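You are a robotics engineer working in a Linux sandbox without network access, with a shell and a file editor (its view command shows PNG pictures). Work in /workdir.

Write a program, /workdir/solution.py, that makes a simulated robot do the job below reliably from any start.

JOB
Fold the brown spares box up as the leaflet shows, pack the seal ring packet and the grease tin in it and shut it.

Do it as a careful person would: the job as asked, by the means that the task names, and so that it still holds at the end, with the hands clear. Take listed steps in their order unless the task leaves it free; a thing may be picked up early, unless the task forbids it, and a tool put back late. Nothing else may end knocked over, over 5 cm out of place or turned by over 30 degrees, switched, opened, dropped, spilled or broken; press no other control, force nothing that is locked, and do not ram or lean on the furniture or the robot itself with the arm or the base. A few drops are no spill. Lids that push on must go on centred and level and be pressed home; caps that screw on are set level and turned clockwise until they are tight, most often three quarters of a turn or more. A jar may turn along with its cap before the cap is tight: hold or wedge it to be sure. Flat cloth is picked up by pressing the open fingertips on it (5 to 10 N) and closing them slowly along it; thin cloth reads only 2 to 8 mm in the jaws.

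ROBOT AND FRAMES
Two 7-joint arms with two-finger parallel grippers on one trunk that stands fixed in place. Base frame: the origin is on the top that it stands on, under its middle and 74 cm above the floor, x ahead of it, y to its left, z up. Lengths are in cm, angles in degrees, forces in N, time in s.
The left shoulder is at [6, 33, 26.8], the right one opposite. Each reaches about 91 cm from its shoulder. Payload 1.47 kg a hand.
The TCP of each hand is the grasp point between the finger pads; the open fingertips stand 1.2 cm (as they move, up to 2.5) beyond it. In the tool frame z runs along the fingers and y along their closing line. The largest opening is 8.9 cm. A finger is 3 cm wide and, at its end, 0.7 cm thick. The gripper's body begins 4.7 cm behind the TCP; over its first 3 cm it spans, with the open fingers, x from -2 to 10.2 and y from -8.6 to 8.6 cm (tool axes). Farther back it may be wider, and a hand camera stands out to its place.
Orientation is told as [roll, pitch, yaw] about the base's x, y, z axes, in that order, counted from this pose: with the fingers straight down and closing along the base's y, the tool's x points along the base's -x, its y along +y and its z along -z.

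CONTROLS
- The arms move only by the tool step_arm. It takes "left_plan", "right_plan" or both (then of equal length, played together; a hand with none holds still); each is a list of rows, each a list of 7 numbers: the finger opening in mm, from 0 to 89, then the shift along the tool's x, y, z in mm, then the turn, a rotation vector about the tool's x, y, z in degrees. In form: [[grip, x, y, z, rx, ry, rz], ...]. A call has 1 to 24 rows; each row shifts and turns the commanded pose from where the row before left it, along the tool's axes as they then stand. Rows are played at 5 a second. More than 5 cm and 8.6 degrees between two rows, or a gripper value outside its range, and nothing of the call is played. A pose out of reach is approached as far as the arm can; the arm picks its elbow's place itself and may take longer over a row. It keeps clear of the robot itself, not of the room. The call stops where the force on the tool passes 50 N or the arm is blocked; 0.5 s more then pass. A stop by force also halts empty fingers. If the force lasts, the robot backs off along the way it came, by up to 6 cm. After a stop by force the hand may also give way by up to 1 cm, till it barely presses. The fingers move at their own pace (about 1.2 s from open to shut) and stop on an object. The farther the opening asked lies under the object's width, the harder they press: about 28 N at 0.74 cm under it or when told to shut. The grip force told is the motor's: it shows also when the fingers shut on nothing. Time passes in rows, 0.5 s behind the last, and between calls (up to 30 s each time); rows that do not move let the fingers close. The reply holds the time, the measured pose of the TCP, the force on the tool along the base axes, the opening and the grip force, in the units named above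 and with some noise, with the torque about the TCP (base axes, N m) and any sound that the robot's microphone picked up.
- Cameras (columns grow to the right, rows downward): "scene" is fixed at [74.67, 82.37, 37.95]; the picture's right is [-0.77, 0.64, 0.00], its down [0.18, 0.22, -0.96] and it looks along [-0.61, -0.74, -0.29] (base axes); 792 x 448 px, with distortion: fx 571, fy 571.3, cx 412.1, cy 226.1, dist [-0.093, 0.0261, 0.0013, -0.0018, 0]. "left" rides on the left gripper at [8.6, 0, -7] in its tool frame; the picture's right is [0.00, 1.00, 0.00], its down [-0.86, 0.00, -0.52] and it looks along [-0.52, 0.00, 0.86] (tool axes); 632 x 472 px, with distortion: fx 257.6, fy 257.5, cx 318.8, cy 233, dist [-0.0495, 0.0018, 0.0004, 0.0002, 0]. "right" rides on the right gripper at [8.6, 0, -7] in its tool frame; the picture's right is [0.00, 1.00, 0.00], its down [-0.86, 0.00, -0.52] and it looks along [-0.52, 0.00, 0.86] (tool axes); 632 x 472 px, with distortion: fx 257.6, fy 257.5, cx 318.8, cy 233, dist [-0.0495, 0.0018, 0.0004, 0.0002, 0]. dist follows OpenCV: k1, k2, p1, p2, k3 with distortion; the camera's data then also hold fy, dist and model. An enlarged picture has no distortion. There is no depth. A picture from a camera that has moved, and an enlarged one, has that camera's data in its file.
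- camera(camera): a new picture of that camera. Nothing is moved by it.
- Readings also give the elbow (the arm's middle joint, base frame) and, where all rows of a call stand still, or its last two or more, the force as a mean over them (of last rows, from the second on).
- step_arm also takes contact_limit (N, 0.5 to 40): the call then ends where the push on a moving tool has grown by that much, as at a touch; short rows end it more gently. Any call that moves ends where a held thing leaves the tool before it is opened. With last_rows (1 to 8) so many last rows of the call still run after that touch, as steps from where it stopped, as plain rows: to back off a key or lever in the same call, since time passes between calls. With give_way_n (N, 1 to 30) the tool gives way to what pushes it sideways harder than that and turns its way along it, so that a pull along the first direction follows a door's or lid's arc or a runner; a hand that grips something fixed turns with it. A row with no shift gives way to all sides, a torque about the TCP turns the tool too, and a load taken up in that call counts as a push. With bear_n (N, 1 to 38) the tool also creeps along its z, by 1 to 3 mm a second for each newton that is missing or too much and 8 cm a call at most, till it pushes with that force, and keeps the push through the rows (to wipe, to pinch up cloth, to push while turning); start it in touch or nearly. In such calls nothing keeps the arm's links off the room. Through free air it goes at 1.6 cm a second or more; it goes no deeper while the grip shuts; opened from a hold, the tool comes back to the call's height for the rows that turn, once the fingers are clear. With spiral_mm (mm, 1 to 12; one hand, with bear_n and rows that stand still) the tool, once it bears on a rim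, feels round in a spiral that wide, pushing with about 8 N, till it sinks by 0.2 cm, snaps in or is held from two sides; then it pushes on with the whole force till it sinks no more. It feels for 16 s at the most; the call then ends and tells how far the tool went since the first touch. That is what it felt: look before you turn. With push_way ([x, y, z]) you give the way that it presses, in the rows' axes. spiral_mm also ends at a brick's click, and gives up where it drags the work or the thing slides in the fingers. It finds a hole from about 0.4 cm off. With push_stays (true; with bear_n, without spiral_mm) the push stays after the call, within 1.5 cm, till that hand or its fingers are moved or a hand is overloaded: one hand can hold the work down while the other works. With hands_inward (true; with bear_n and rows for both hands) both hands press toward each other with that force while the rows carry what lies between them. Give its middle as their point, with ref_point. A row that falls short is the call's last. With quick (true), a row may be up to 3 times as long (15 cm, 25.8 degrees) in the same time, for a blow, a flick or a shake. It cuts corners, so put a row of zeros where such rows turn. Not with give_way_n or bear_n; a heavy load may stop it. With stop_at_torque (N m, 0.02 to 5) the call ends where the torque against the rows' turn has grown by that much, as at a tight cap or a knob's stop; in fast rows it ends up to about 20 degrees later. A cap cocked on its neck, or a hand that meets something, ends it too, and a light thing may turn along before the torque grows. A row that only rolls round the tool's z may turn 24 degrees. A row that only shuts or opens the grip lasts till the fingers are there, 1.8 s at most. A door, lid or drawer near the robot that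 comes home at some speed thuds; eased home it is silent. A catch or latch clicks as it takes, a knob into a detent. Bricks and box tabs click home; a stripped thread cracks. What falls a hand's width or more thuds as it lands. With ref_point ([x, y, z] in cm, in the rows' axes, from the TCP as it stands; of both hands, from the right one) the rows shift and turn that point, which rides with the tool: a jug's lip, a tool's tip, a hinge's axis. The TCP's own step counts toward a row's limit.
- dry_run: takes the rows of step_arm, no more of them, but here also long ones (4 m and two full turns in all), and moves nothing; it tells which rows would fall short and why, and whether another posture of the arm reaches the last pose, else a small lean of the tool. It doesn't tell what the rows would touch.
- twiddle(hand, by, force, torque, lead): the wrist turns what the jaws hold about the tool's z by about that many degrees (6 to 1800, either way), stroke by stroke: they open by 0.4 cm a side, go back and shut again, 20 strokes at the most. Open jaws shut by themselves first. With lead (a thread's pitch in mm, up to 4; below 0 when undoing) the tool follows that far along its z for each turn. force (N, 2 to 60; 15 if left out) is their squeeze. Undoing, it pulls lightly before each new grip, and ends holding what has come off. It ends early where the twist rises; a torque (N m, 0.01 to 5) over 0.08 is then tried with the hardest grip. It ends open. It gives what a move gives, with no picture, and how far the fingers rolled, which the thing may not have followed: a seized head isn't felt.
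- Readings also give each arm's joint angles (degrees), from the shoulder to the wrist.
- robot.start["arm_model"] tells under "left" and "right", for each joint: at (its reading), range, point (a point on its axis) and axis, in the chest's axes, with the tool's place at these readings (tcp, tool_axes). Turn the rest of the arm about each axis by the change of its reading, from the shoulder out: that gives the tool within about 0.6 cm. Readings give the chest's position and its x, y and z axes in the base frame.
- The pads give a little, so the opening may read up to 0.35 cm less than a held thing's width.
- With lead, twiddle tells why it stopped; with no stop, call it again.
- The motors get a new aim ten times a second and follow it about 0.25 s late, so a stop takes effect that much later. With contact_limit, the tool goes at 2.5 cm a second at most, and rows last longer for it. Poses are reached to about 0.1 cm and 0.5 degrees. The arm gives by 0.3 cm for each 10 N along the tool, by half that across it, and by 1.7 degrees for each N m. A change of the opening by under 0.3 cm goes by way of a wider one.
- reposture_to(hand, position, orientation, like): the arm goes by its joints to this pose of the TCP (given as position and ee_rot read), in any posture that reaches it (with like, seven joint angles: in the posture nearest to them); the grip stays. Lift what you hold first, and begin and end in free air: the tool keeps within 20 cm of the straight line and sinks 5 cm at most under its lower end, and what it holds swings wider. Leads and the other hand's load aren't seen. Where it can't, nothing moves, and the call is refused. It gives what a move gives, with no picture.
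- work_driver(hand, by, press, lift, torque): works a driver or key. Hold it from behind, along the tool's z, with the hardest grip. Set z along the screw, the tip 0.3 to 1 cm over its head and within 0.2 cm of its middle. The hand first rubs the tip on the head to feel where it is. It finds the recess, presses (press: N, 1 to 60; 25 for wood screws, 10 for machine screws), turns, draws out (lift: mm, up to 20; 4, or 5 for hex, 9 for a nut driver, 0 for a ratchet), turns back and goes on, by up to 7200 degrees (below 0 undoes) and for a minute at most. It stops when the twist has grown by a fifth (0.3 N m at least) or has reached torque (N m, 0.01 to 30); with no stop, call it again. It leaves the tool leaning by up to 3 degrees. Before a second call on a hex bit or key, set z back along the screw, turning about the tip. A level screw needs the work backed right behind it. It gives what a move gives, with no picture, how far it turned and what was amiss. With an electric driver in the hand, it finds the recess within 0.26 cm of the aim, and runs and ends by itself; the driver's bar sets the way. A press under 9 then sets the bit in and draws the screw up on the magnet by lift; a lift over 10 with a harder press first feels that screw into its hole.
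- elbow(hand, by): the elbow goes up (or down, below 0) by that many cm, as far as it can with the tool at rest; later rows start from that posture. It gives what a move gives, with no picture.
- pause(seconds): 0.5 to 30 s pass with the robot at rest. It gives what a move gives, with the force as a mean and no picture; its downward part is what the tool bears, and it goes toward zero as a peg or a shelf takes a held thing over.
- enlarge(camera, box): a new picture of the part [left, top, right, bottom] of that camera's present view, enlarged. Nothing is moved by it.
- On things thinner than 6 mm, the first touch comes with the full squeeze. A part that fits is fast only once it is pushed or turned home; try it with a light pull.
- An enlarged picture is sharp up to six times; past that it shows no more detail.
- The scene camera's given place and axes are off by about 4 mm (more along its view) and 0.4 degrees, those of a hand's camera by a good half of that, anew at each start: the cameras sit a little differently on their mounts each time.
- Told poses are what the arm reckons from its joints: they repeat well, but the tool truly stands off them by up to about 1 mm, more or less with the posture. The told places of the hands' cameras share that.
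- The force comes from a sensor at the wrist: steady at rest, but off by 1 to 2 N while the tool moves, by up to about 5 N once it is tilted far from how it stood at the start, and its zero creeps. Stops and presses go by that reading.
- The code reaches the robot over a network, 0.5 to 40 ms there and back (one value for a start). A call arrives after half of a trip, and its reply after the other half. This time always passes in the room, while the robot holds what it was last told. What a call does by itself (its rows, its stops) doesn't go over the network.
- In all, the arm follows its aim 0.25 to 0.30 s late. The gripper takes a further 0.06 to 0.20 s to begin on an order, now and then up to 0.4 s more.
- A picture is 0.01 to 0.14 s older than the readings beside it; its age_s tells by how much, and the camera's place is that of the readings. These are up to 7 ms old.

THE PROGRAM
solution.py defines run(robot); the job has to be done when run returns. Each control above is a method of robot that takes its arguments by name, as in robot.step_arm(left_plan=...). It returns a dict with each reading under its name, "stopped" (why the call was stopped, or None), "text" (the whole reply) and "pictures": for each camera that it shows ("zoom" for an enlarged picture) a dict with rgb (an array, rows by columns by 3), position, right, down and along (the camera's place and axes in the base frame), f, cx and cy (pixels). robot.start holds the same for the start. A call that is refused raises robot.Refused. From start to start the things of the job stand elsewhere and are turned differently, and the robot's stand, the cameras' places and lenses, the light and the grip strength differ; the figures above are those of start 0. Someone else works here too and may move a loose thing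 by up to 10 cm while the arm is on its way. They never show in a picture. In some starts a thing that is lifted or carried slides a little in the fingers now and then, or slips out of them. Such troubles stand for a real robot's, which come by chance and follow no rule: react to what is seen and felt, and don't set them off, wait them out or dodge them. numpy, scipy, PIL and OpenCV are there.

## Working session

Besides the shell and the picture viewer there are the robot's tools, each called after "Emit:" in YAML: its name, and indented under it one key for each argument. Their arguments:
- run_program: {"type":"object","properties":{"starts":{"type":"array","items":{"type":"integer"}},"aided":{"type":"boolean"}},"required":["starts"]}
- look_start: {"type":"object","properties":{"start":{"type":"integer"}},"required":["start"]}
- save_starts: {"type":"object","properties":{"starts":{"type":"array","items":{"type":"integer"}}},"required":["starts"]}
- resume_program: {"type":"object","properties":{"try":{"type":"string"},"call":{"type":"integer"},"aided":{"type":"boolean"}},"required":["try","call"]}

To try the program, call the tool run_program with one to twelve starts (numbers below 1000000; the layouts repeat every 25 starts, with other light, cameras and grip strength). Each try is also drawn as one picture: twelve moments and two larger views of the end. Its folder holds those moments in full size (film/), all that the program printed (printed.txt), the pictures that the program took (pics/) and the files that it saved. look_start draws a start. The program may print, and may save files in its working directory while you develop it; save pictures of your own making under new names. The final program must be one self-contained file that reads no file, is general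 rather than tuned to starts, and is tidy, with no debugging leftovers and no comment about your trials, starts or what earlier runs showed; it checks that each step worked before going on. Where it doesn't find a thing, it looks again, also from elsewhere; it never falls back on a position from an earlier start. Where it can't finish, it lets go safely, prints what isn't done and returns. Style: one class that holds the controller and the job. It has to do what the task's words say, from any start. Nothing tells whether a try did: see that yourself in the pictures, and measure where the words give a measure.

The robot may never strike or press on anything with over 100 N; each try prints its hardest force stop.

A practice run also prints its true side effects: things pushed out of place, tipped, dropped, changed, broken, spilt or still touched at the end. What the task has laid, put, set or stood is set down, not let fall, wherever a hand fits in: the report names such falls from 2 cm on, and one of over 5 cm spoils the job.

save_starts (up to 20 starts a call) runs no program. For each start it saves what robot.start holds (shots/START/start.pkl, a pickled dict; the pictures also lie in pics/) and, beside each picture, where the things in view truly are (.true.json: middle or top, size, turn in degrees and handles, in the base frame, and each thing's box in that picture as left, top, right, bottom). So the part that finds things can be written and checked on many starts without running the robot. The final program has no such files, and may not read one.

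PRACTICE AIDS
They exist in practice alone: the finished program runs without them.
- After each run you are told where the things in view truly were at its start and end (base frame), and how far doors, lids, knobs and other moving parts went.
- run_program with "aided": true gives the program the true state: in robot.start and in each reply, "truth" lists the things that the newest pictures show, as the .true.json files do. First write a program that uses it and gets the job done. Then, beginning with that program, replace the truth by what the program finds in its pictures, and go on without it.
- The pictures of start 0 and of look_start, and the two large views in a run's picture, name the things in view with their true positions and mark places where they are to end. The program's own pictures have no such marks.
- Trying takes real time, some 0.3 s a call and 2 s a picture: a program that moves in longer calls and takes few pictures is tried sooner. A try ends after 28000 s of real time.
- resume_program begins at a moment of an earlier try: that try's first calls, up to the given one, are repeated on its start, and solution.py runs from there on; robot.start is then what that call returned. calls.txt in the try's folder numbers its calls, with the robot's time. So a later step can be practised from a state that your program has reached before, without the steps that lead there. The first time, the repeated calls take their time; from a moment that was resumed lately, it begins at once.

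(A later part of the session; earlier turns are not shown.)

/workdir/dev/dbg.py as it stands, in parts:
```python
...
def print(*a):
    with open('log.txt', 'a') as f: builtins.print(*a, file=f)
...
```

Emit:
run_program:
  starts: [0,2,6,10,14,16,18,20]
  aided: true

```text
start 0: the program ran to its end; ended at 1124 s after 658 calls; force stops 1, the hardest at 56 N; side effects: none; picture: runs/057_start0/film.png
truly, at the start (base frame, cm): brown spares box middle [18.3, 13.9, 0.2], turned 12.0 degrees; seal ring packet middle [23.2, -24.3, 0.9], turned -33.0 degrees; brown spares box inside top [18.3, 14.1, 0.3], turned 12.0 degrees; grease tin middle [13.3, -19.0, 0.9], turned -20.0 degrees; brown spares box right side middle [29.9, 16.4, 0.2], turned to 0.0 degrees (shut 90.0, open 0.0); brown spares box right front ear middle [32.4, 4.4, 0.2], turned to -0.0 degrees (shut 90.0, open 0.0); brown spares box right back ear middle [27.3, 28.4, 0.2], turned to 0.0 degrees (shut 90.0, open 0.0); brown spares box front wall middle [20.9, 1.8, 0.2], turned to -0.0 degrees (shut 90.0, open 0.0); brown spares box wall top middle [21.5, -1.1, 0.2], turned to -0.0 degrees (shut 90.0, open 0.0); brown spares box inner wall middle [22.2, -3.9, 0.2], turned to -0.0 degrees (shut 90.0, open 0.0); brown spares box back wall middle [15.7, 25.9, 0.2], turned to -0.0 degrees (shut 90.0, open 0.0); brown spares box right lid wing middle [23.7, 40.1, 0.2], turned to 0.0 degrees (shut 90.0, open 0.0); brown spares box left side middle [6.8, 11.4, 0.2], turned to 0.0 degrees (shut 90.0, open 0.0)
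truly, at the end (base frame, cm): brown spares box middle [53.6, -1.7, -65.8], turned 169.0 degrees; seal ring packet middle [24.3, -34.0, 0.9], turned 0.0 degrees; brown spares box inside top [53.7, -1.5, -65.9], turned 169.0 degrees; grease tin middle [-0.1, -18.5, 0.9], turned 18.0 degrees
truly, parts that move: brown spares box right side turns from 90 (shut) to 0 (open) degrees: 0 at the start, 0 to 134.1 on the way, 89.9 at the end; brown spares box right front ear turns from 90 (shut) to 0 (open) degrees: -0 at the start, -0.1 to 142 on the way, 89.6 at the end; brown spares box right back ear turns from 90 (shut) to 0 (open) degrees: 0 at the start, 0 to 166.2 on the way, 93.5 at the end; brown spares box front wall turns from 90 (shut) to 0 (open) degrees: -0 at the start, -0.1 to 90.5 on the way, 89.5 at the end; brown spares box wall top turns from 90 (shut) to 0 (open) degrees: -0 at the start, -0.1 to 96.3 on the way, 80.6 at the end; brown spares box inner wall turns from 90 (shut) to 0 (open) degrees: -0 at the start, -0 to 108.8 on the way, 98.6 at the end; brown spares box back wall turns from 90 (shut) to 0 (open) degrees: -0 at the start, -1.4 to 90.6 on the way, 29.7 at the end; brown spares box right lid wing turns from 90 (shut) to 0 (open) degrees: 0 at the start, 0 to 154.1 on the way, 154.1 at the end

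start 2: the program ran to its end; ended at 84 s after 45 calls; force stops 0; side effects: none; picture: runs/057_start2/film.png
truly, at the start (base frame, cm): brown spares box middle [18.3, 0.0, 0.2], turned -6.0 degrees; seal ring packet middle [27.5, -30.2, 0.9], turned -175.0 degrees; brown spares box inside top [18.4, 0.2, 0.3], turned -6.0 degrees; grease tin middle [17.6, -32.4, 0.9], turned 154.0 degrees; brown spares box right side middle [30.1, -1.3, 0.2], turned to 0.0 degrees (shut 90.0, open 0.0); brown spares box right front ear middle [28.7, -13.5, 0.2], turned to -0.0 degrees (shut 90.0, open 0.0); brown spares box right back ear middle [31.4, 10.9, 0.2], turned to 0.0 degrees (shut 90.0, open 0.0); brown spares box front wall middle [17.0, -12.2, 0.2], turned to -0.0 degrees (shut 90.0, open 0.0); brown spares box wall top middle [16.7, -15.2, 0.2], turned to -0.0 degrees (shut 90.0, open 0.0); brown spares box inner wall middle [16.3, -18.1, 0.2], turned to -0.0 degrees (shut 90.0, open 0.0); brown spares box back wall middle [19.7, 12.3, 0.2], turned to -0.0 degrees (shut 90.0, open 0.0); brown spares box right lid wing middle [31.8, 23.1, 0.2], turned to 0.0 degrees (shut 90.0, open 0.0)
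truly, at the end (base frame, cm): brown spares box middle [10.0, 1.1, 0.2], turned -6.0 degrees; seal ring packet middle [27.5, -30.2, 0.9], turned -175.0 degrees; brown spares box inside top [10.0, 1.3, 0.3], turned -6.0 degrees; grease tin middle [17.6, -32.4, 0.9], turned 154.0 degrees; brown spares box left back ear middle [-0.5, 14.4, 0.5], turned to 0.1 degrees (shut 90.0, open 0.0); brown spares box left side middle [-1.7, 2.2, 0.5], turned to 7.2 degrees (shut 90.0, open 0.0); brown spares box back wall middle [11.2, 13.4, 0.2], turned to 0.0 degrees (shut 90.0, open 0.0); brown spares box right back ear middle [22.9, 12.1, 0.7], turned to -0.0 degrees (shut 90.0, open 0.0); brown spares box left lid wing middle [1.6, 26.5, 0.2], turned to 1.1 degrees (shut 90.0, open 0.0); brown spares box right side middle [21.7, -0.1, 0.7], turned to 11.0 degrees (shut 90.0, open 0.0); brown spares box lid middle [12.3, 25.1, 0.2], turned to -0.0 degrees (shut 90.0, open 0.0); leaflet middle [-19.3, 9.4, 13.3], turned 88.0 degrees; brown spares box left front ear middle [-2.9, -10.0, 0.5], turned to -0.0 degrees (shut 90.0, open 0.0); brown spares box front wall middle [8.8, -11.2, 0.2], turned to 0.0 degrees (shut 90.0, open 0.0); brown spares box right lid wing middle [23.1, 24.4, 0.2], turned to 0.0 degrees (shut 90.0, open 0.0); brown spares box right front ear middle [20.5, -12.2, 0.7], turned to 0.0 degrees (shut 90.0, open 0.0)
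truly, parts that move: brown spares box right side turns from 90 (shut) to 0 (open) degrees: 0 at the start, 0 to 25.8 on the way, 11 at the end; brown spares box right front ear turns from 90 (shut) to 0 (open) degrees: -0 at the start, -0 to -0 on the way, 0 at the end; brown spares box right back ear turns from 90 (shut) to 0 (open) degrees: 0 at the start, 0 to 0 on the way, -0 at the end; brown spares box front wall turns from 90 (shut) to 0 (open) degrees: -0 at the start, -0 to -0 on the way, 0 at the end; brown spares box wall top turns from 90 (shut) to 0 (open) degrees: -0 at the start, -0 to -0 on the way, -0 at the end; brown spares box inner wall turns from 90 (shut) to 0 (open) degrees: -0 at the start, -0 to -0 on the way, -0 at the end; brown spares box back wall turns from 90 (shut) to 0 (open) degrees: -0 at the start, -0 to 1.9 on the way, 0 at the end; brown spares box right lid wing turns from 90 (shut) to 0 (open) degrees: 0 at the start, 0 to 0 on the way, 0 at the end

start 6: the program ran to its end; ended at 802 s after 482 calls; force stops 0; side effects: none; picture: runs/057_start6/film.png
truly, at the start (base frame, cm): brown spares box middle [23.1, 5.9, 0.2], turned 38.0 degrees; seal ring packet middle [24.7, -33.9, 0.9], turned -33.0 degrees; brown spares box inside top [23.0, 6.1, 0.3], turned 38.0 degrees; grease tin middle [16.7, -20.0, 0.9], turned -178.0 degrees; brown spares box right front ear middle [39.9, 3.5, 0.2], turned to -0.0 degrees (shut 90.0, open 0.0); brown spares box wall top middle [32.5, -6.2, 0.2], turned to -0.0 degrees (shut 90.0, open 0.0); brown spares box inner wall middle [34.3, -8.5, 0.2], turned to -0.0 degrees (shut 90.0, open 0.0); brown spares box right side middle [32.5, 13.2, 0.2], turned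 to 0.0 degrees (shut 90.0, open 0.0); brown spares box front wall middle [30.6, -3.8, 0.2], turned to -0.0 degrees (shut 90.0, open 0.0); brown spares box left front ear middle [21.3, -11.0, 0.2], turned to -0.0 degrees (shut 90.0, open 0.0); brown spares box right back ear middle [25.0, 22.9, 0.2], turned to 0.0 degrees (shut 90.0, open 0.0); brown spares box left side middle [13.8, -1.3, 0.2], turned to 0.0 degrees (shut 90.0, open 0.0); brown spares box back wall middle [15.6, 15.7, 0.2], turned to -0.0 degrees (shut 90.0, open 0.0)
truly, at the end (base frame, cm): brown spares box middle [16.5, 3.2, 0.2], turned 29.0 degrees; seal ring packet middle [24.7, -33.9, 0.9], turned -33.0 degrees; brown spares box inside top [16.4, 3.3, 0.3], turned 29.0 degrees; grease tin middle [16.4, -20.1, 0.9], turned -178.0 degrees; brown spares box right front ear middle [29.4, -0.8, 4.1], turned to 80.3 degrees (shut 90.0, open 0.0); brown spares box right side middle [26.3, 8.6, 1.8], turned to 39.1 degrees (shut 90.0, open 0.0); brown spares box right back ear middle [20.2, 15.7, 4.1], turned to 93.9 degrees (shut 90.0, open 0.0); brown spares box right lid wing middle [13.9, 29.8, 0.2], turned to 0.7 degrees (shut 90.0, open 0.0); brown spares box lid middle [4.7, 24.2, 0.2], turned to 0.0 degrees (shut 90.0, open 0.0); brown spares box front wall middle [22.5, -7.6, 0.2], turned to 0.1 degrees (shut 90.0, open 0.0); brown spares box back wall middle [10.4, 13.9, 0.2], turned to -0.0 degrees (shut 90.0, open 0.0); brown spares box wall top middle [23.9, -10.2, 0.2], turned to -0.1 degrees (shut 90.0, open 0.0); brown spares box left front ear middle [14.9, -8.8, 3.6], turned to 81.5 degrees (shut 90.0, open 0.0); brown spares box lid flap middle [-0.8, 34.1, 0.2], turned to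 -0.0 degrees (shut 90.0, open 0.0); brown spares box inner wall middle [25.4, -12.8, 0.2], turned to -0.0 degrees (shut 90.0, open 0.0); brown spares box left back ear middle [5.7, 7.7, 3.6], turned to 93.4 degrees (shut 90.0, open 0.0)
truly, parts that move: brown spares box right front ear turns from 90 (shut) to 0 (open) degrees: -0 at the start, -0.1 to 141.9 on the way, 80.3 at the end; brown spares box wall top turns from 90 (shut) to 0 (open) degrees: -0 at the start, -0.1 to -0 on the way, -0.1 at the end; brown spares box inner wall turns from 90 (shut) to 0 (open) degrees: -0 at the start, -0 to -0 on the way, -0 at the end; brown spares box right side turns from 90 (shut) to 0 (open) degrees: 0 at the start, 0 to 133 on the way, 39.1 at the end; brown spares box front wall turns from 90 (shut) to 0 (open) degrees: -0 at the start, -0 to 0.9 on the way, 0.1 at the end; brown spares box left front ear turns from 90 (shut) to 0 (open) degrees: -0 at the start, -0 to 143.8 on the way, 81.5 at the end; brown spares box right back ear turns from 90 (shut) to 0 (open) degrees: 0 at the start, 0 to 165.3 on the way, 93.9 at the end; brown spares box left side turns from 90 (shut) to 0 (open) degrees: 0 at the start, 0 to 132.4 on the way, 72.2 at the end

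start 10: the program ran to its end; ended at 2028 s after 1120 calls; force stops 0; side effects: none; picture: runs/057_start10/film.png
truly, at the start (base frame, cm): brown spares box middle [23.7, 7.5, 0.2], turned 1.0 degrees; seal ring packet middle [24.5, -26.1, 0.9], turned 120.0 degrees; brown spares box inside top [23.7, 7.7, 0.3], turned 1.0 degrees; grease tin middle [11.6, -23.1, 0.9], turned -118.0 degrees; brown spares box right side middle [35.6, 7.7, 0.2], turned to 0.0 degrees (shut 90.0, open 0.0); brown spares box right front ear middle [35.7, -4.6, 0.2], turned to -0.0 degrees (shut 90.0, open 0.0); brown spares box right back ear middle [35.4, 19.9, 0.2], turned to 0.0 degrees (shut 90.0, open 0.0); brown spares box front wall middle [23.9, -4.8, 0.2], turned to -0.0 degrees (shut 90.0, open 0.0); brown spares box back wall middle [23.6, 19.9, 0.2], turned to -0.0 degrees (shut 90.0, open 0.0); brown spares box wall top middle [23.9, -7.8, 0.2], turned to -0.0 degrees (shut 90.0, open 0.0); brown spares box inner wall middle [24.0, -10.7, 0.2], turned to -0.0 degrees (shut 90.0, open 0.0); brown spares box right lid wing middle [34.2, 32.1, 0.2], turned to 0.0 degrees (shut 90.0, open 0.0); brown spares box lid middle [23.5, 31.7, 0.2], turned to 0.0 degrees (shut 90.0, open 0.0); brown spares box left side middle [11.9, 7.4, 0.2], turned to 0.0 degrees (shut 90.0, open 0.0); brown spares box left front ear middle [12.1, -4.9, 0.2], turned to -0.0 degrees (shut 90.0, open 0.0); brown spares box left back ear middle [11.8, 19.6, 0.2], turned to 0.0 degrees (shut 90.0, open 0.0)
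truly, at the end (base frame, cm): brown spares box middle [21.9, -3.2, 0.2], turned 0.0 degrees; seal ring packet middle [25.7, -0.8, 1.2], turned 180.0 degrees; brown spares box inside top [21.9, -3.0, 0.3], turned 0.0 degrees; grease tin middle [24.1, -7.7, 1.2], turned 75.0 degrees; brown spares box wall top middle [21.8, -12.5, 5.5], turned to 81.8 degrees (shut 90.0, open 0.0); brown spares box right lid wing middle [30.4, 21.2, 2.7], turned to 96.9 degrees (shut 90.0, open 0.0); brown spares box right front ear middle [28.1, -12.5, 2.8], turned to 89.6 degrees (shut 90.0, open 0.0); brown spares box right side middle [31.0, -3.2, 2.8], turned to 89.5 degrees (shut 90.0, open 0.0); brown spares box inner wall middle [21.8, -12.1, 2.9], turned to 97.3 degrees (shut 90.0, open 0.0); brown spares box front wall middle [21.8, -12.8, 2.8], turned to 89.5 degrees (shut 90.0, open 0.0); brown spares box right back ear middle [28.1, 6.0, 2.8], turned to 93.1 degrees (shut 90.0, open 0.0); brown spares box lid flap middle [22.0, 30.7, 3.2], turned to 70.4 degrees (shut 90.0, open 0.0); brown spares box lid middle [21.9, 21.0, 0.6], turned to 2.9 degrees (shut 90.0, open 0.0); brown spares box left front ear middle [15.6, -12.5, 2.9], turned to 89.6 degrees (shut 90.0, open 0.0); brown spares box left lid wing middle [13.4, 21.2, 2.7], turned to 94.0 degrees (shut 90.0, open 0.0); brown spares box back wall middle [21.9, 9.2, 0.2], turned to 0.0 degrees (shut 90.0, open 0.0)
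truly, parts that move: brown spares box right side turns from 90 (shut) to 0 (open) degrees: 0 at the start, 0 to 133.4 on the way, 89.5 at the end; brown spares box right front ear turns from 90 (shut) to 0 (open) degrees: -0 at the start, -0.1 to 146.2 on the way, 89.6 at the end; brown spares box right back ear turns from 90 (shut) to 0 (open) degrees: 0 at the start, 0 to 165.9 on the way, 93.1 at the end; brown spares box front wall turns from 90 (shut) to 0 (open) degrees: -0 at the start, -0 to 90.5 on the way, 89.5 at the end; brown spares box back wall turns from 90 (shut) to 0 (open) degrees: -0 at the start, -0.3 to 90.6 on the way, 0 at the end; brown spares box wall top turns from 90 (shut) to 0 (open) degrees: -0 at the start, -0 to 96.3 on the way, 81.8 at the end; brown spares box inner wall turns from 90 (shut) to 0 (open) degrees: -0 at the start, -0 to 108.9 on the way, 97.3 at the end; brown spares box right lid wing turns from 90 (shut) to 0 (open) degrees: 0 at the start, 0 to 161.6 on the way, 96.9 at the end

start 14: the program ran to its end; ended at 1094 s after 659 calls; force stops 0; side effects: none; picture: runs/057_start14/film.png
truly, at the start (base frame, cm): brown spares box middle [19.7, 12.4, 0.2], turned -8.0 degrees; seal ring packet middle [22.8, -27.3, 0.9], turned -96.0 degrees; brown spares box inside top [19.7, 12.5, 0.3], turned -8.0 degrees; grease tin middle [15.0, -13.9, 0.9], turned -146.0 degrees; brown spares box right side middle [31.4, 10.7, 0.2], turned to -0.0 degrees (shut 90.0, open 0.0); brown spares box right front ear middle [29.6, -1.4, 0.2], turned to -0.0 degrees (shut 90.0, open 0.0); brown spares box right back ear middle [33.1, 22.8, 0.2], turned to 0.0 degrees (shut 90.0, open 0.0); brown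 spares box front wall middle [17.9, 0.2, 0.2], turned to -0.0 degrees (shut 90.0, open 0.0); brown spares box wall top middle [17.5, -2.8, 0.2], turned to -0.0 degrees (shut 90.0, open 0.0); brown spares box back wall middle [21.4, 24.6, 0.2], turned to -0.0 degrees (shut 90.0, open 0.0); brown spares box inner wall middle [17.0, -5.7, 0.2], turned to -0.0 degrees (shut 90.0, open 0.0); brown spares box right lid wing middle [33.9, 35.0, 0.2], turned to 0.0 degrees (shut 90.0, open 0.0)
truly, at the end (base frame, cm): brown spares box middle [25.3, -2.6, 0.2], turned 0.0 degrees; seal ring packet middle [24.9, -35.3, 0.9], turned -90.0 degrees; brown spares box inside top [25.3, -2.5, 0.3], turned 0.0 degrees; grease tin middle [-0.8, -19.1, 0.9], turned -29.0 degrees; brown spares box inner wall middle [25.3, -14.8, 7.3], turned to 15.9 degrees (shut 90.0, open 0.0); brown spares box wall top middle [25.3, -15.7, 4.5], turned to 45.8 degrees (shut 90.0, open 0.0); brown spares box right front ear middle [32.2, -12.3, 3.3], turned to 81.8 degrees (shut 90.0, open 0.0); brown spares box left front ear middle [18.4, -12.4, 3.4], turned to 82.7 degrees (shut 90.0, open 0.0); brown spares box front wall middle [25.3, -14.0, 2.2], turned to 49.3 degrees (shut 90.0, open 0.0); brown spares box right side middle [35.0, -2.6, 2.8], turned to 78.0 degrees (shut 90.0, open 0.0); brown spares box left side middle [15.5, -2.7, 2.8], turned to 76.6 degrees (shut 90.0, open 0.0); brown spares box right lid wing middle [36.0, 21.9, 0.2], turned to 0.6 degrees (shut 90.0, open 0.0); brown spares box right back ear middle [32.1, 6.8, 3.4], turned to 88.4 degrees (shut 90.0, open 0.0); brown spares box left back ear middle [18.3, 6.2, 3.4], turned to 98.0 degrees (shut 90.0, open 0.0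); brown spares box lid middle [25.2, 21.5, 0.2], turned to 0.1 degrees (shut 90.0, open 0.0); brown spares box back wall middle [25.3, 9.7, 0.2], turned to -0.1 degrees (shut 90.0, open 0.0)
truly, parts that move: brown spares box right side turns from 90 (shut) to 0 (open) degrees: -0 at the start, -0 to 133.1 on the way, 78 at the end; brown spares box right front ear turns from 90 (shut) to 0 (open) degrees: -0 at the start, -0.4 to 143.9 on the way, 81.8 at the end; brown spares box right back ear turns from 90 (shut) to 0 (open) degrees: 0 at the start, 0 to 155.8 on the way, 88.4 at the end; brown spares box front wall turns from 90 (shut) to 0 (open) degrees: -0 at the start, -0 to 90.8 on the way, 49.3 at the end; brown spares box wall top turns from 90 (shut) to 0 (open) degrees: -0 at the start, -0 to 81.3 on the way, 45.8 at the end; brown spares box back wall turns from 90 (shut) to 0 (open) degrees: -0 at the start, -1.1 to 2.3 on the way, -0.1 at the end; brown spares box inner wall turns from 90 (shut) to 0 (open) degrees: -0 at the start, -0 to 35.6 on the way, 15.9 at the end; brown spares box right lid wing turns from 90 (shut) to 0 (open) degrees: 0 at the start, 0 to 0.8 on the way, 0.6 at the end

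start 16: the program ran to its end; ended at 1473 s after 829 calls; force stops 3, the hardest at 58 N; side effects: none; picture: runs/057_start16/film.png
truly, at the start (base frame, cm): brown spares box middle [20.1, -8.2, 0.2], turned 175.0 degrees; seal ring packet middle [7.4, 17.1, 0.9], turned 114.0 degrees; brown spares box inside top [20.1, -8.3, 0.3], turned 175.0 degrees; grease tin middle [33.3, 19.6, 0.9], turned 16.0 degrees; leaflet middle [50.0, -9.5, 13.3], turned -89.0 degrees; brown spares box left side middle [31.9, -9.2, 0.2], turned to 0.0 degrees (shut 90.0, open 0.0); brown spares box left front ear middle [32.9, 3.0, 0.2], turned to -0.0 degrees (shut 90.0, open 0.0); marker pen middle [45.0, 34.0, 0.9], turned -70.0 degrees; brown spares box left back ear middle [30.8, -21.4, 0.2], turned to 0.0 degrees (shut 90.0, open 0.0); brown spares box front wall middle [21.1, 4.1, 0.2], turned to -0.0 degrees (shut 90.0, open 0.0); brown spares box wall top middle [21.4, 7.1, 0.2], turned to -0.0 degrees (shut 90.0, open 0.0); brown spares box inner wall middle [21.6, 10.0, 0.2], turned to -0.0 degrees (shut 90.0, open 0.0); brown spares box back wall middle [19.0, -20.4, 0.2], turned to -0.0 degrees (shut 90.0, open 0.0); brown spares box left lid wing middle [28.8, -33.5, 0.2], turned to 0.0 degrees (shut 90.0, open 0.0)
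truly, at the end (base frame, cm): brown spares box middle [26.8, 10.5, 0.2], turned 166.0 degrees; seal ring packet middle [24.0, 33.6, 0.9], turned 89.0 degrees; brown spares box inside top [26.8, 10.4, 0.3], turned 166.0 degrees; grease tin middle [34.0, 32.1, 0.9], turned 2.0 degrees; brown spares box lid flap middle [18.4, -22.5, 8.3], turned to 0.2 degrees (shut 90.0, open 0.0); brown spares box lid middle [21.1, -12.1, 4.8], turned to -2.1 degrees (shut 90.0, open 0.0); brown spares box wall top middle [29.1, 19.6, 5.5], turned to 81.4 degrees (shut 90.0, open 0.0); brown spares box left lid wing middle [31.3, -15.2, 4.4], turned to -15.6 degrees (shut 90.0, open 0.0); brown spares box left front ear middle [35.2, 18.0, 2.8], turned to 89.6 degrees (shut 90.0, open 0.0); brown spares box left side middle [35.7, 8.3, 2.8], turned to 89.5 degrees (shut 90.0, open 0.0); brown spares box right lid wing middle [10.6, -9.9, 4.4], turned to -15.1 degrees (shut 90.0, open 0.0); brown spares box inner wall middle [29.1, 19.2, 2.9], turned to 97.7 degrees (shut 90.0, open 0.0); brown spares box front wall middle [29.2, 19.9, 2.8], turned to 89.5 degrees (shut 90.0, open 0.0); brown spares box left back ear middle [30.6, 0.1, 2.8], turned to 92.1 degrees (shut 90.0, open 0.0); brown spares box back wall middle [23.8, -1.3, 1.1], turned to 20.1 degrees (shut 90.0, open 0.0); brown spares box right back ear middle [18.5, 3.2, 2.9], turned to 93.1 degrees (shut 90.0, open 0.0)
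truly, parts that move: brown spares box left side turns from 90 (shut) to 0 (open) degrees: 0 at the start, 0 to 132.9 on the way, 89.5 at the end; brown spares box left front ear turns from 90 (shut) to 0 (open) degrees: -0 at the start, -0.1 to 144.7 on the way, 89.6 at the end; brown spares box left back ear turns from 90 (shut) to 0 (open) degrees: 0 at the start, 0 to 163.6 on the way, 92.1 at the end; brown spares box front wall turns from 90 (shut) to 0 (open) degrees: -0 at the start, -0 to 90.5 on the way, 89.5 at the end; brown spares box wall top turns from 90 (shut) to 0 (open) degrees: -0 at the start, -0 to 97.9 on the way, 81.4 at the end; brown spares box inner wall turns from 90 (shut) to 0 (open) degrees: -0 at the start, -0 to 108.5 on the way, 97.7 at the end; brown spares box back wall turns from 90 (shut) to 0 (open) degrees: -0 at the start, -0.3 to 90.5 on the way, 20.1 at the end; brown spares box left lid wing turns from 90 (shut) to 0 (open) degrees: 0 at the start, -98.9 to 2.7 on the way, -15.6 at the end

start 18: the program ran to its end; ended at 1047 s after 601 calls; force stops 2, the hardest at 50 N; side effects: none; picture: runs/057_start18/film.png
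truly, at the start (base frame, cm): brown spares box middle [15.2, -12.4, 0.2], turned -177.0 degrees; seal ring packet middle [2.4, 15.1, 0.9], turned -104.0 degrees; brown spares box inside top [15.2, -12.5, 0.3], turned -177.0 degrees; grease tin middle [14.4, 15.6, 0.9], turned -158.0 degrees; leaflet middle [44.1, -8.8, 13.3], turned -102.0 degrees; brown spares box left back ear middle [27.6, -24.0, 0.2], turned to 0.0 degrees (shut 90.0, open 0.0); brown spares box left side middle [27.0, -11.8, 0.2], turned to 0.0 degrees (shut 90.0, open 0.0); brown spares box left lid wing middle [27.2, -36.3, 0.2], turned to 0.0 degrees (shut 90.0, open 0.0); brown spares box left front ear middle [26.4, 0.4, 0.2], turned to -0.0 degrees (shut 90.0, open 0.0); brown spares box back wall middle [15.8, -24.7, 0.2], turned to -0.0 degrees (shut 90.0, open 0.0); brown spares box lid middle [16.4, -36.5, 0.2], turned to 0.0 degrees (shut 90.0, open 0.0); brown spares box inner wall middle [14.3, 5.9, 0.2], turned to -0.0 degrees (shut 90.0, open 0.0); brown spares box wall top middle [14.4, 2.9, 0.2], turned to -0.0 degrees (shut 90.0, open 0.0); brown spares box front wall middle [14.6, -0.1, 0.2], turned to -0.0 degrees (shut 90.0, open 0.0); marker pen middle [45.0, 34.0, 0.9], turned -70.0 degrees
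truly, at the end (base frame, cm): brown spares box middle [26.9, 8.0, 0.2], turned 148.0 degrees; seal ring packet middle [49.0, 17.5, 0.9], turned -179.0 degrees; brown spares box inside top [26.8, 7.9, 0.3], turned 148.0 degrees; grease tin middle [47.0, 16.9, 2.7], turned -32.0 degrees; leaflet middle [45.8, -10.4, 13.3], turned -104.0 degrees; brown spares box left front ear middle [41.6, 13.2, 2.7], turned to -0.9 degrees (shut 90.0, open 0.0); brown spares box left side middle [35.1, 2.8, 2.8], turned to 78.5 degrees (shut 90.0, open 0.0); brown spares box right back ear middle [11.9, 2.9, 2.7], turned to -0.8 degrees (shut 90.0, open 0.0); brown spares box lid middle [14.0, -12.4, 0.2], turned to 0.0 degrees (shut 90.0, open 0.0); brown spares box right lid wing middle [4.7, -7.0, 0.2], turned to 1.1 degrees (shut 90.0, open 0.0); brown spares box back wall middle [20.3, -2.4, 0.2], turned to -0.0 degrees (shut 90.0, open 0.0); brown spares box left back ear middle [28.6, -7.6, 2.7], turned to -1.2 degrees (shut 90.0, open 0.0); brown spares box lid flap middle [8.0, -22.0, 0.2], turned to 0.2 degrees (shut 90.0, open 0.0); brown spares box left lid wing middle [23.0, -18.5, 0.2], turned to 0.9 degrees (shut 90.0, open 0.0); brown spares box front wall middle [33.4, 18.4, 0.2], turned to 0.0 degrees (shut 90.0, open 0.0); brown spares box wall top middle [35.0, 21.0, 0.2], turned to 1.2 degrees (shut 90.0, open 0.0)
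truly, parts that move: brown spares box left back ear turns from 90 (shut) to 0 (open) degrees: 0 at the start, -1.3 to 0.3 on the way, -1.2 at the end; brown spares box left side turns from 90 (shut) to 0 (open) degrees: 0 at the start, 0 to 134.9 on the way, 78.5 at the end; brown spares box left lid wing turns from 90 (shut) to 0 (open) degrees: 0 at the start, 0 to 1 on the way, 0.9 at the end; brown spares box left front ear turns from 90 (shut) to 0 (open) degrees: -0 at the start, -1.3 to -0 on the way, -0.9 at the end; brown spares box back wall turns from 90 (shut) to 0 (open) degrees: -0 at the start, -0.1 to 2.3 on the way, -0 at the end; brown spares box lid turns from 90 (shut) to 0 (open) degrees: 0 at the start, -0.1 to 0.1 on the way, 0 at the end; brown spares box inner wall turns from 90 (shut) to 0 (open) degrees: -0 at the start, -0 to 1.6 on the way, 1.1 at the end; brown spares box wall top turns from 90 (shut) to 0 (open) degrees: -0 at the start, -0 to 5 on the way, 1.2 at the end

start 20: the program ran to its end; ended at 847 s after 485 calls; force stops 0; side effects: none; picture: runs/057_start20/film.png
truly, at the start (base frame, cm): brown spares box middle [19.4, -10.0, 0.2], turned -2.0 degrees; seal ring packet middle [18.4, -51.5, 0.9], turned 145.0 degrees; brown spares box inside top [19.4, -9.9, 0.3], turned -2.0 degrees; grease tin middle [25.7, -36.9, 0.9], turned 155.0 degrees; brown spares box right back ear middle [31.7, 1.8, 0.2], turned to 0.0 degrees (shut 90.0, open 0.0); brown spares box right side middle [31.2, -10.5, 0.2], turned to 0.0 degrees (shut 90.0, open 0.0); brown spares box right lid wing middle [31.1, 14.0, 0.2], turned to 0.0 degrees (shut 90.0, open 0.0); brown spares box back wall middle [19.9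, 2.3, 0.2], turned to -0.0 degrees (shut 90.0, open 0.0); brown spares box right front ear middle [30.8, -22.7, 0.2], turned to -0.0 degrees (shut 90.0, open 0.0); marker pen middle [-15.0, -54.0, 0.9], turned 110.0 degrees; parts bin middle [-19.0, -91.0, 6.3], turned 90.0 degrees; brown spares box lid middle [20.3, 14.1, 0.2], turned to 0.0 degrees (shut 90.0, open 0.0)
truly, at the end (base frame, cm): brown spares box middle [20.7, -2.5, 0.2], turned -7.0 degrees; seal ring packet middle [18.4, -51.5, 0.9], turned 145.0 degrees; brown spares box inside top [20.7, -2.3, 0.3], turned -7.0 degrees; grease tin middle [25.7, -36.9, 0.9], turned 155.0 degrees; brown spares box left front ear middle [12.3, -11.2, 3.6], turned to 82.5 degrees (shut 90.0, open 0.0); brown spares box right front ear middle [28.4, -13.4, 4.1], turned to 79.6 degrees (shut 90.0, open 0.0); brown spares box left side middle [10.7, -1.3, 2.7], turned to 70.9 degrees (shut 90.0, open 0.0); brown spares box right back ear middle [30.8, 5.5, 4.1], turned to 92.1 degrees (shut 90.0, open 0.0); brown spares box right lid wing middle [34.4, 20.4, 0.2], turned to 0.6 degrees (shut 90.0, open 0.0); brown spares box front wall middle [19.1, -14.8, 0.2], turned to 0.1 degrees (shut 90.0, open 0.0); brown spares box wall top middle [18.8, -17.7, 0.2], turned to -0.0 degrees (shut 90.0, open 0.0); brown spares box left back ear middle [14.6, 7.4, 3.6], turned to 94.1 degrees (shut 90.0, open 0.0); brown spares box lid middle [23.7, 21.4, 0.2], turned to -0.0 degrees (shut 90.0, open 0.0); brown spares box inner wall middle [18.4, -20.6, 0.2], turned to -0.0 degrees (shut 90.0, open 0.0); brown spares box right side middle [31.7, -3.9, 2.0], turned to 44.4 degrees (shut 90.0, open 0.0); brown spares box back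 wall middle [22.2, 9.7, 0.2], turned to 0.0 degrees (shut 90.0, open 0.0)
truly, parts that move: brown spares box right back ear turns from 90 (shut) to 0 (open) degrees: 0 at the start, -0.1 to 165.3 on the way, 92.1 at the end; brown spares box right side turns from 90 (shut) to 0 (open) degrees: 0 at the start, 0 to 134.2 on the way, 44.4 at the end; brown spares box right lid wing turns from 90 (shut) to 0 (open) degrees: 0 at the start, 0 to 0.6 on the way, 0.6 at the end; brown spares box back wall turns from 90 (shut) to 0 (open) degrees: -0 at the start, -0.3 to 2 on the way, 0 at the end; brown spares box right front ear turns from 90 (shut) to 0 (open) degrees: -0 at the start, -0.1 to 141.3 on the way, 79.6 at the end; brown spares box lid turns from 90 (shut) to 0 (open) degrees: 0 at the start, -0.1 to 0.2 on the way, -0 at the end; brown spares box lid flap turns from 90 (shut) to 0 (open) degrees: 0 at the start, 0 to 0 on the way, 0 at the end; brown spares box left lid wing turns from 90 (shut) to 0 (open) degrees: 0 at the start, 0 to 0.1 on the way, 0.1 at the end
```

```bash
cd /workdir; for s in 2 6 20; do echo "== $s"; bash dev/l 057_start$s | cut -c1-140 | head -60; done
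```

```text
== 2
table [-33.5 -67.5] [36.5 63.] leaflet [-11.5 -9. 92.] [array([18.5, -51.5, 146.]), array([25.7, -36.9, 10.])]
  #17 t27 [19.2 -9.9 -2.1] err [-0.2 0.1 0.2] 
RAISE THE SIDES
  room 2.2 [(l, (0, 0, 0)), (r, (0, 180, -15))]
  #44 t81 [19.2 -9.9 -2.2] err [-0.2 0.1 0.] fS=50/50 nS=46/46
FOLD THE FAR SIDE
  room 2.8 [(r, (-7.5, 0, -15)), (l)]
  #69 t122 [19.1 -9.9 -2.6] err [-0.2 0.1 -0.3] fS=79/78
FOLD THE NEAR SIDE
   refused 71 left [42. 23. 55. 120. -20. 64. -74.] it found no way there; nothing moved
  room 2.8 [(l, (-4, 0, 0)), (r)]
  #97 t169 [19.2 -9.9 -2.6] err [-0.2 0.1 -0.3] nS=77/77
FOLD THE NEAR FRONT EAR
  room -0.9 -> [23. -3. -6.] 2.8 6s
MOVE THE BOX
  room 2.8 [(r), (l)]
  #119 t205 [23.1 -2.9 -6.2] err [-0.1 0.1 0.1] 
  room 2.8 [(l, ((0, 0), 0.5, 180)), (r)]
  #149 t252 [23. -2.9 -6.2] err [-0.2 0.1 0.1] nS=74/73 nFE=85/83
FOLD THE FAR FRONT EAR
  room 2.8 [(r, ((16, 0), 0, 0)), (l)]
  #174 t293 [23. -2.9 -6.5] err [-0.2 0.1 -0.2] fS=64/65 fFE=82/80
FOLD THE FAR BACK EAR
  room 2.8 [(r, ((16, 0), 0, 0)), (l)]
  #204 t347 [23. -2.9 -6.8] err [-0.2 0.1 -0.4] fS=69/71 fBE=97/96
FOLD THE NEAR BACK EAR
  room 2.5 [(l, ((12, 14), 0, 90)), (r)]
  #231 t391 [23. -2.9 -6.6] err [-0.2 0.1 -0.3] nBE=99/94
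ROLL THE FRONT WALL OVER
  room 1.9 [(r, (5, 0, 15)), (l)]
  disturbed 241 [-2.2 0.4 -1.] None
  #249 t424 [20.5 -2.6 -7.1] err [-0. -0.1 0.4] fS=69/63
  room 1.1 [(r, (5, 180, 15)), (l)]
Trying to roll the front wall over: the fingers missed the card.
  #269 t452 [20.6 -2.5 -7.1] err [0.1 -0. 0.4] fS=69/45 fBE=97/92
ROLL THE FRONT WALL OVER
  room 0.6 -> [23. -3. -6.] 2.8 1s
MOVE THE BOX
  room 2.8 [(r), (l)]
Trying to move the box: the fingers missed the card.
  #289 t476 [20.7 -2.6 -6.9] err [0.1 -0.1 0.6] 
MOVE THE BOX
  room 2.8 [(l), (r)]
Trying to move the box: the fingers missed the card.
  #309 t503 [20.6 -2.4 -7.1] err [0.1 0. 0.4] 
MOVE THE BOX
  room 2.8 [(r), (l)]
Trying to move the box: the fingers missed the card.
  #326 t528 [20.5 -2.4 -7.1] err [-0. 0. 0.4] 
MOVE THE BOX
  room 2.8 [(l), (r)]
Trying to move the box: the fingers missed the card.
  #342 t552 [20.5 -2.4 -7.] err [-0. 0. 0.5] 
MOVE THE BOX
  room 2.8 [(l), (r)]
Trying to move the box: the fingers missed the card.
  #362 t585 [20.8 -2.7 -6.9] err [0.1 -0.2 0.] 
MOVE THE BOX
Trying to move the box: the arms find no way there.
  #372 t616 [20.6 -2.7 -6.9] err [-0.2 -0.2 0.] 
== 6
   refused 13 left [-71. 17. 138. 103. 123. -34. -125.] it found no way there; nothing moved
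table [-28. -52.] [41.5 78.5] leaflet [-6.5 10. 90.] [array([24.8, -33.9, 147.]), array([16.8, -19.9, 4.])]
  #21 t35 [23.1 6. 38.] err [0. 0. 0.3] 
RAISE THE SIDES
  room 2.8 [(r, (-7.5, 0, -15)), (l, (-7.5, 0, 0))]
   STOP 43 step_arm stopped in row 14 (right hand): the arm was blocked; the commanded pose is now t
Trying to raise the sides: stopped in row 14 (right hand): the arm was blocked; the commanded pose is now the measured one.
  #50 t87 [22.6 5.4 37.1] err [0. -0. 0.3] fS=24/30 nS=12/9 s?
RAISE THE SIDES
  room 2.8 [(l, (-4, 180, 0)), (r, (-4, 0, -15))]
  #84 t152 [22.8 5.7 36.9] err [-0. 0.1 0.] fS=54/55 nS=48/49 s?
FOLD THE FAR SIDE
  room 2.6 [(l, (-7.5, 180, 0)), (r)]
  #110 t193 [22.7 5.6 36.8] err [-0. 0.1 0.3] fS=79/78 s?
FOLD THE NEAR SIDE
  room 2.4 [(l, (-7.5, 0, 0)), (r)]
  #140 t242 [23. 5.6 37.5] err [0.1 0.1 0.6] nS=76/77 s?
FOLD THE NEAR FRONT EAR
  room 2.8 [(r, ((16, 0), 0.5, 90)), (l)]
  touched on the way down 147
  #153 t270 [22.9 5.7 37.4] err [-0. 0.2 0.5] s?
  room 2.7 [(r, ((16, 0), 0.5, 45)), (l)]
  #176 t315 [22.9 5.7 37.4] err [0.1 0.1 0.5] nS=72/74 nFE=85/82 s?
FOLD THE FAR FRONT EAR
  room 2.8 [(l, ((16, 0), 0, 180)), (r)]
  #203 t358 [22.8 5.6 37.4] err [-0. 0.1 0.5] fS=72/71 fFE=84/80 s?
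FOLD THE FAR BACK EAR
  room 2.8 [(l, ((16, 0), 0, 45)), (r)]
  #229 t401 [22.8 5.6 37.4] err [-0. 0.1 0.5] fBE=96/95 s?
FOLD THE NEAR BACK EAR
  room 1.7 [(r, ((12, 14), 0, 0)), (l)]
  #262 t454 [22.8 5.6 37.4] err [-0. 0.1 0.5] nBE=96/94 s?
ROLL THE FRONT WALL OVER
  room 2.4 [(r, (5, 0, 0)), (l)]
  touched on the way down 269
  #277 t478 [22.6 5.5 37.1] err [-0.1 0.1 0.3] s?
  room 1.4 [(r, (5, 180, 0)), (l)]
  touched on the way down 285
  #292 t509 [20.4 4.4 34.4] err [0.1 0.1 0.4] fS=71/62 s?
  room 2.8 [(r, (5, 0, 0)), (l)]
  touched on the way down 302
  #310 t540 [19.8 4.2 34.] err [0.2 0.3 0.8] s?
  room 1.8 [(r, (5, 180, 0)), (l)]
  touched on the way down 320
  #328 t571 [19.1 3.8 33.] err [0.3 0.2 0.8] 
Trying to roll the front wall over: things are not where they were seen.
  #334 t581 [19.1 3.8 33.] err [0.3 0.2 0.8] s?
ROLL THE FRONT WALL OVER
  room 1.5 [(r, (5, 0, 0)), (l)]
  disturbed 344 [-1.3 0.9 -5.5] None
   refused 346 left [78. -50. -34. 139. 170. -87. 88.] it found no way there; nothing moved
   refused 351 right [80. 7. 17. 100. -17. 68. 69.] it found no way there; nothing moved
   refused 354 right [47. 11. 54. 99. -24. 70. 74.] it found no way there; nothing moved
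  #356 t616 [16.6 3.3 29.5] err [0.2 0.1 0.1] fS=71/39 s?
  room 1.7 [(r, (5, 0, 0)), (l)]
Trying to roll the front wall over: the fingers missed the card.
  #376 t644 [17. 3.6 30.9] err [0.5 0.4 1.5] 
ROLL THE FRONT WALL OVER
  room 2.0 [(r, (5, 0, 0)), (l)]
  disturbed 385 [1. 1. -7.6] None
== 20
table [-33.5 -67.5] [36.5 63.] leaflet [-11.5 -9. 92.] [array([18.5, -51.5, 146.]), array([25.7, -36.9, 10.])]
  #17 t27 [19.2 -9.9 -2.1] err [-0.2 0.1 0.2] 
RAISE THE SIDES
  room 2.2 [(l, (0, 0, 0)), (r, (0, 180, -15))]
  #44 t81 [19.2 -9.9 -2.2] err [-0.2 0.1 0.] fS=50/50 nS=46/46
FOLD THE FAR SIDE
  room 2.8 [(r, (-7.5, 0, -15)), (l)]
  #69 t122 [19.1 -9.9 -2.6] err [-0.2 0.1 -0.3] fS=79/78
FOLD THE NEAR SIDE
   refused 71 left [42. 23. 55. 120. -20. 64. -74.] it found no way there; nothing moved
  room 2.8 [(l, (-4, 0, 0)), (r)]
  #97 t169 [19.2 -9.9 -2.6] err [-0.2 0.1 -0.3] nS=77/77
FOLD THE NEAR FRONT EAR
  room -0.9 -> [23. -3. -6.] 2.8 6s
MOVE THE BOX
  room 2.8 [(r), (l)]
  #119 t205 [23.1 -2.9 -6.2] err [-0.1 0.1 0.1] 
  room 2.8 [(l, ((0, 0), 0.5, 180)), (r)]
  #149 t252 [23. -2.9 -6.2] err [-0.2 0.1 0.1] nS=74/73 nFE=85/83
FOLD THE FAR FRONT EAR
  room 2.8 [(r, ((16, 0), 0, 0)), (l)]
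  #174 t293 [23. -2.9 -6.5] err [-0.2 0.1 -0.2] fS=64/65 fFE=82/80
FOLD THE FAR BACK EAR
  room 2.8 [(r, ((16, 0), 0, 0)), (l)]
  #204 t347 [23. -2.9 -6.8] err [-0.2 0.1 -0.4] fS=69/71 fBE=97/96
FOLD THE NEAR BACK EAR
  room 2.5 [(l, ((12, 14), 0, 90)), (r)]
  #231 t391 [23. -2.9 -6.6] err [-0.2 0.1 -0.3] nBE=99/94
ROLL THE FRONT WALL OVER
  room 1.9 [(r, (5, 0, 15)), (l)]
  disturbed 241 [-2.2 0.4 -1.] None
  #249 t424 [20.5 -2.6 -7.1] err [-0. -0.1 0.4] fS=69/63
  room 1.1 [(r, (5, 180, 15)), (l)]
Trying to roll the front wall over: the fingers missed the card.
  #269 t452 [20.6 -2.5 -7.1] err [0.1 -0. 0.4] fS=69/45 fBE=97/92
ROLL THE FRONT WALL OVER
  room 0.6 -> [23. -3. -6.] 2.8 1s
MOVE THE BOX
  room 2.8 [(r), (l)]
Trying to move the box: the fingers missed the card.
  #289 t476 [20.7 -2.6 -6.9] err [0.1 -0.1 0.6] 
MOVE THE BOX
  room 2.8 [(l), (r)]
Trying to move the box: the fingers missed the card.
  #309 t503 [20.6 -2.4 -7.1] err [0.1 0. 0.4] 
MOVE THE BOX
  room 2.8 [(r), (l)]
Trying to move the box: the fingers missed the card.
  #326 t528 [20.5 -2.4 -7.1] err [-0. 0. 0.4] 
MOVE THE BOX
  room 2.8 [(l), (r)]
Trying to move the box: the fingers missed the card.
  #342 t552 [20.5 -2.4 -7.] err [-0. 0. 0.5] 
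MOVE THE BOX
  room 2.8 [(l), (r)]
Trying to move the box: the fingers missed the card.
  #362 t585 [20.8 -2.7 -6.9] err [0.1 -0.2 0.] 
MOVE THE BOX
Trying to move the box: the arms find no way there.
  #372 t616 [20.6 -2.7 -6.9] err [-0.2 -0.2 0.] 
```

```bash
cd /workdir; cat > dev/l <<'EOF'
#!/bin/bash
# dev/l [run] [v]
cd /workdir; d=runs/$1; [ -d "$d" -a -n "$1" ] || d=$(ls -d runs/$1* | tail -1)
if [ -n "$2" ]; then cat $d/log.txt; else grep -v '^     \.' $d/log.txt; fi | sed -E 's/\[ +/[/g; s/ +\]/]/g; s/([^ ]) +/\1 /g; s/np.float64//g; s/, None//g'"; s/'//g"
EOF
cat > dev/c <<'EOF'
#!/usr/bin/env python3
# dev/c run start [from-call] : compact log, only what is remarkable
import sys,re,subprocess
run=sys.argv[1]
for s in sys.argv[2].split(','):
    t=subprocess.run(['bash','/workdir/dev/l',f'{run}_start{s}'],capture_output=True,text=True).stdout
    first=int(sys.argv[3]) if len(sys.argv)>3 else 0
    out=[];last=None;n=0
    for l in t.splitlines():
        if re.match('[A-Z]{3}',l) and not l.startswith('END'): l='\n'+l.lower().replace('the ','').replace('fold ','').replace('seal ring ','').replace('grease ','')+':'
        elif l.startswith('   refused'): l='rf'
        elif l.startswith('  room') and '->' not in l:
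            r=float(l.split()[1]); l='r%.1f'%r if r<1.5 else ''
        elif l.startswith('  #'):
            m=re.match(r'  #(\d+) t\d+ \[(.*?)\] err \[(.*?)\](.*)',l); n=int(m[1]); p=[float(x) for x in m[2].split()]; e=[float(x) for x in m[3].split()]
            l='#'+m[1]
            if last is None or max(abs(a-b)/k for a,b,k in zip(p,last,(1,1,3)))>1: l+=' @%.0f,%.0f,%.0f'%tuple(p)
            last=p
            if max(abs(a)/k for a,k in zip(e,(.4,.4,1.2)))>1: l+=' err[%s]'%m[3]
            l+=m[4].rstrip().replace('/nan','')
        elif l.startswith('Trying'): l='!'+l.split(': ',1)[1][:60]
        elif l.startswith('   STOP'): l='STOP'+l.split()[1]
        elif l.startswith('table'): l=''
        elif 'heard' in l: l='('+l.split('heard')[1].strip(': ')[:24]+')'
        else: l=l.strip().replace('touched on the way down','touch').replace(' None','')[:90]
        if l and n>=first: out.append(l)
    print('==',s,' '.join(out))
EOF
chmod +x dev/c; dev/c 057 2,0,10
```

```text
== 2 #16 @18,0,-6 
raise sides: SHORT 41 [ (row 1: the arm would meet the other arm; short by 0.5 cm and 0.0 degrees)] SHORT 42 [ (row 1: the arm would meet the other arm; short by 1.1 cm and 0.0 degrees)] #43 err[8.5 -0.9 -0.5] fS=48/11 nS=48/7 SHORT 44 [ (row 1: the arm would meet the other arm; short by 1.2 cm and 0.0 degrees)] SHORT 45 [ (row 1: the arm would meet the other arm; short by 1.4 cm and 0.0 degrees)] Stopped: an arm fell short. Not done: fold the far side; fold the near side; fold the near END t84 real 106 cpu 7
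== 0 #17 @18,14,12 
raise sides: STOP36 !stopped in row 8 (left hand): the force on the tool passed i #47 @16,13,11 B=0/6 BW=0/-5 fS=18/34 nS=30/13 
raise sides: disturbed 55 [-0.7 -1.8 -1.1] #64 #91 B=0/0 BW=0/-0 fS=48/47 nS=48/51 
far side: #121 fS=79/78 
near side: #150 nS=80/78 
near front ear: room -9.0 -> [20. -3. -12.] 2.3 10s 
set packet aside: r0.4 disturbed 160 [-0.1 0. 0.] #166 disturbed 178 [-0.1 0.1 0.] #188 r-0.2 #216 s? 
set tin aside: disturbed 225 [0. 0. 0.] #234 r1.0 disturbed 247 [0. 0. 0.] #257 r0.8 #281 g? 
move box: #302 @20,-3,-12 rf #334 nS=76/75 nFE=84/82 
far front ear: #359 fS=73/73 fFE=84/81 
far back ear: touch 366 #375 #401 fBE=96/95 
near back ear: touch 411 #422 fS=74/76 touch 432 #441 #471 nS=73/71 nBE=96/94 
roll front wall over: room 0.2 -> [24.5 0. -6.] 2.8 7s 
move box: #491 @25,0,-6 STOP515 #530 FW=90/90 WT=90/73 IW=90/106 fS=90/88 fFE=90/90 nS=90/88 nFE=90/90 
lock front wall: (click, click) #554 WT=90/80 IW=90/99 
back wall up: #603 BW=33/33 
raise wings: room 0.0 -> [23. -3. -18.] 2.2 2s 
move box: #623 @23,-3,-18 (thud) #657 @85,-3,-18 err[58.6 1.4 -0.5] B=0/167 BW=33/-137 fG=48/154 nG=48/-14 Stopped: the arms find no way there. Not done: fold the far wing; fold the near wing; fold END t1124 real 1229 cpu 110
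== 10 #15 @24,8,1 
raise sides: #47 fS=50/51 nS=46/44 
far side: #74 fS=78/78 
near side: rf #101 nS=79/78 
near front ear: #123 @27,9,12 nFE=4/4 
near front ear: #152 nS=74/74 nFE=84/82 
far front ear: rf #176 fS=73/72 fFE=84/83 
far back ear: #203 fBE=96/95 
near back ear: #231 fS=70/78 nS=70/67 nBE=96/99 
roll front wall over: STOP252 #268 FW=90/90 WT=90/73 IW=90/106 fS=90/88 fFE=90/90 nS=90/88 nFE=90/90 
lock front wall: (click, click) #287 WT=90/82 IW=90/98 
back wall up: r1.3 #340 B=21/21 BW=9/9 
raise wings: room -9.0 -> [23. -3. 18.] 2.3 2s 
move box: #360 @23,-3,18 B=5/4 r1.3 #395 fG=52/52 nG=46/45 
far wing: #422 fG=93/95 
near wing: room 0.2 -> [23. -6. 12.] 2.0 7s 
move box: #441 @23,-6,12 #467 B=0/0 nG=94/94 
flap: room 0.8 -> [23. -3. -18.] 2.1 2s 
move box: #486 @23,-3,-18 #518 FL=77/77 fG=93/90 
pack packet: #539 
pack tin: r-0.1 disturbed 549 [0. 0. 0.] #556 r-0.2 #576 g? 
pack tin: disturbed 590 [0.1 0.1 0.2] #598 g? disturbed 615 [0. 0. 0.] #621 rf #646 
shut lid: !a wing does not go in. #683 @16,-3,1 BW=32/38 L=28/20 FL=77/63 g[4.9 -1.] 
far wing: room 0.3 -> [23. -3. 6.] 2.9 2s 
move box: r-0.1 touch 689 #697 r-0.1 touch 705 #711 r-0.1 touch 717 #723 r0.0 touch 732 #739 !things are not where they were seen. #743 
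move box: r-0.1 touch 752 #760 r-0.1 #780 @22,-3,6 g[-6.2 0.4] r0.4 touch 790 #799 @22,-3,0 BW=0/0 FL=77/70 g[-5.5 0.5] r1.4 touch 809 #819 L=28/14 touch 828 #837 fG=102/90 !things are not where they were seen. #841 
far wing: #870 L=28/3 fG=104/97 
near wing: room 0.5 -> [24.5 -3. 6.] 2.2 4s 
move box: r-0.2 disturbed 878 [0.1 3.3 -0.1] #889 r-0.2 touch 897 #911 !the box is not in sight. #915 
move box: r-0.1 touch 921 #929 r0.2 touch 939 #947 r-0.2 touch 953 #967 !the box is not in sight. #971 
move box: r-0.1 touch 979 #993 disturbed 1010 [-0.1 3.5 0.5] #1019 !the arms find no way there. #1034 !the box is not in sight. #1038 nG=114/94 
near wing: r1.2 disturbed 1048 [-0.5 20.6 3.8] STOP1052 #1058 disturbed 1064 [0.2 3.1 0.8] rf #1073 disturbed 1080 [-0.1 3.8 -1.] rf #1090 r1.2 disturbed 1100 [-0.4 19.6 1.4] rf #1110 !things are not where they were seen. #1114 END t2028 real 2215 cpu 204
```

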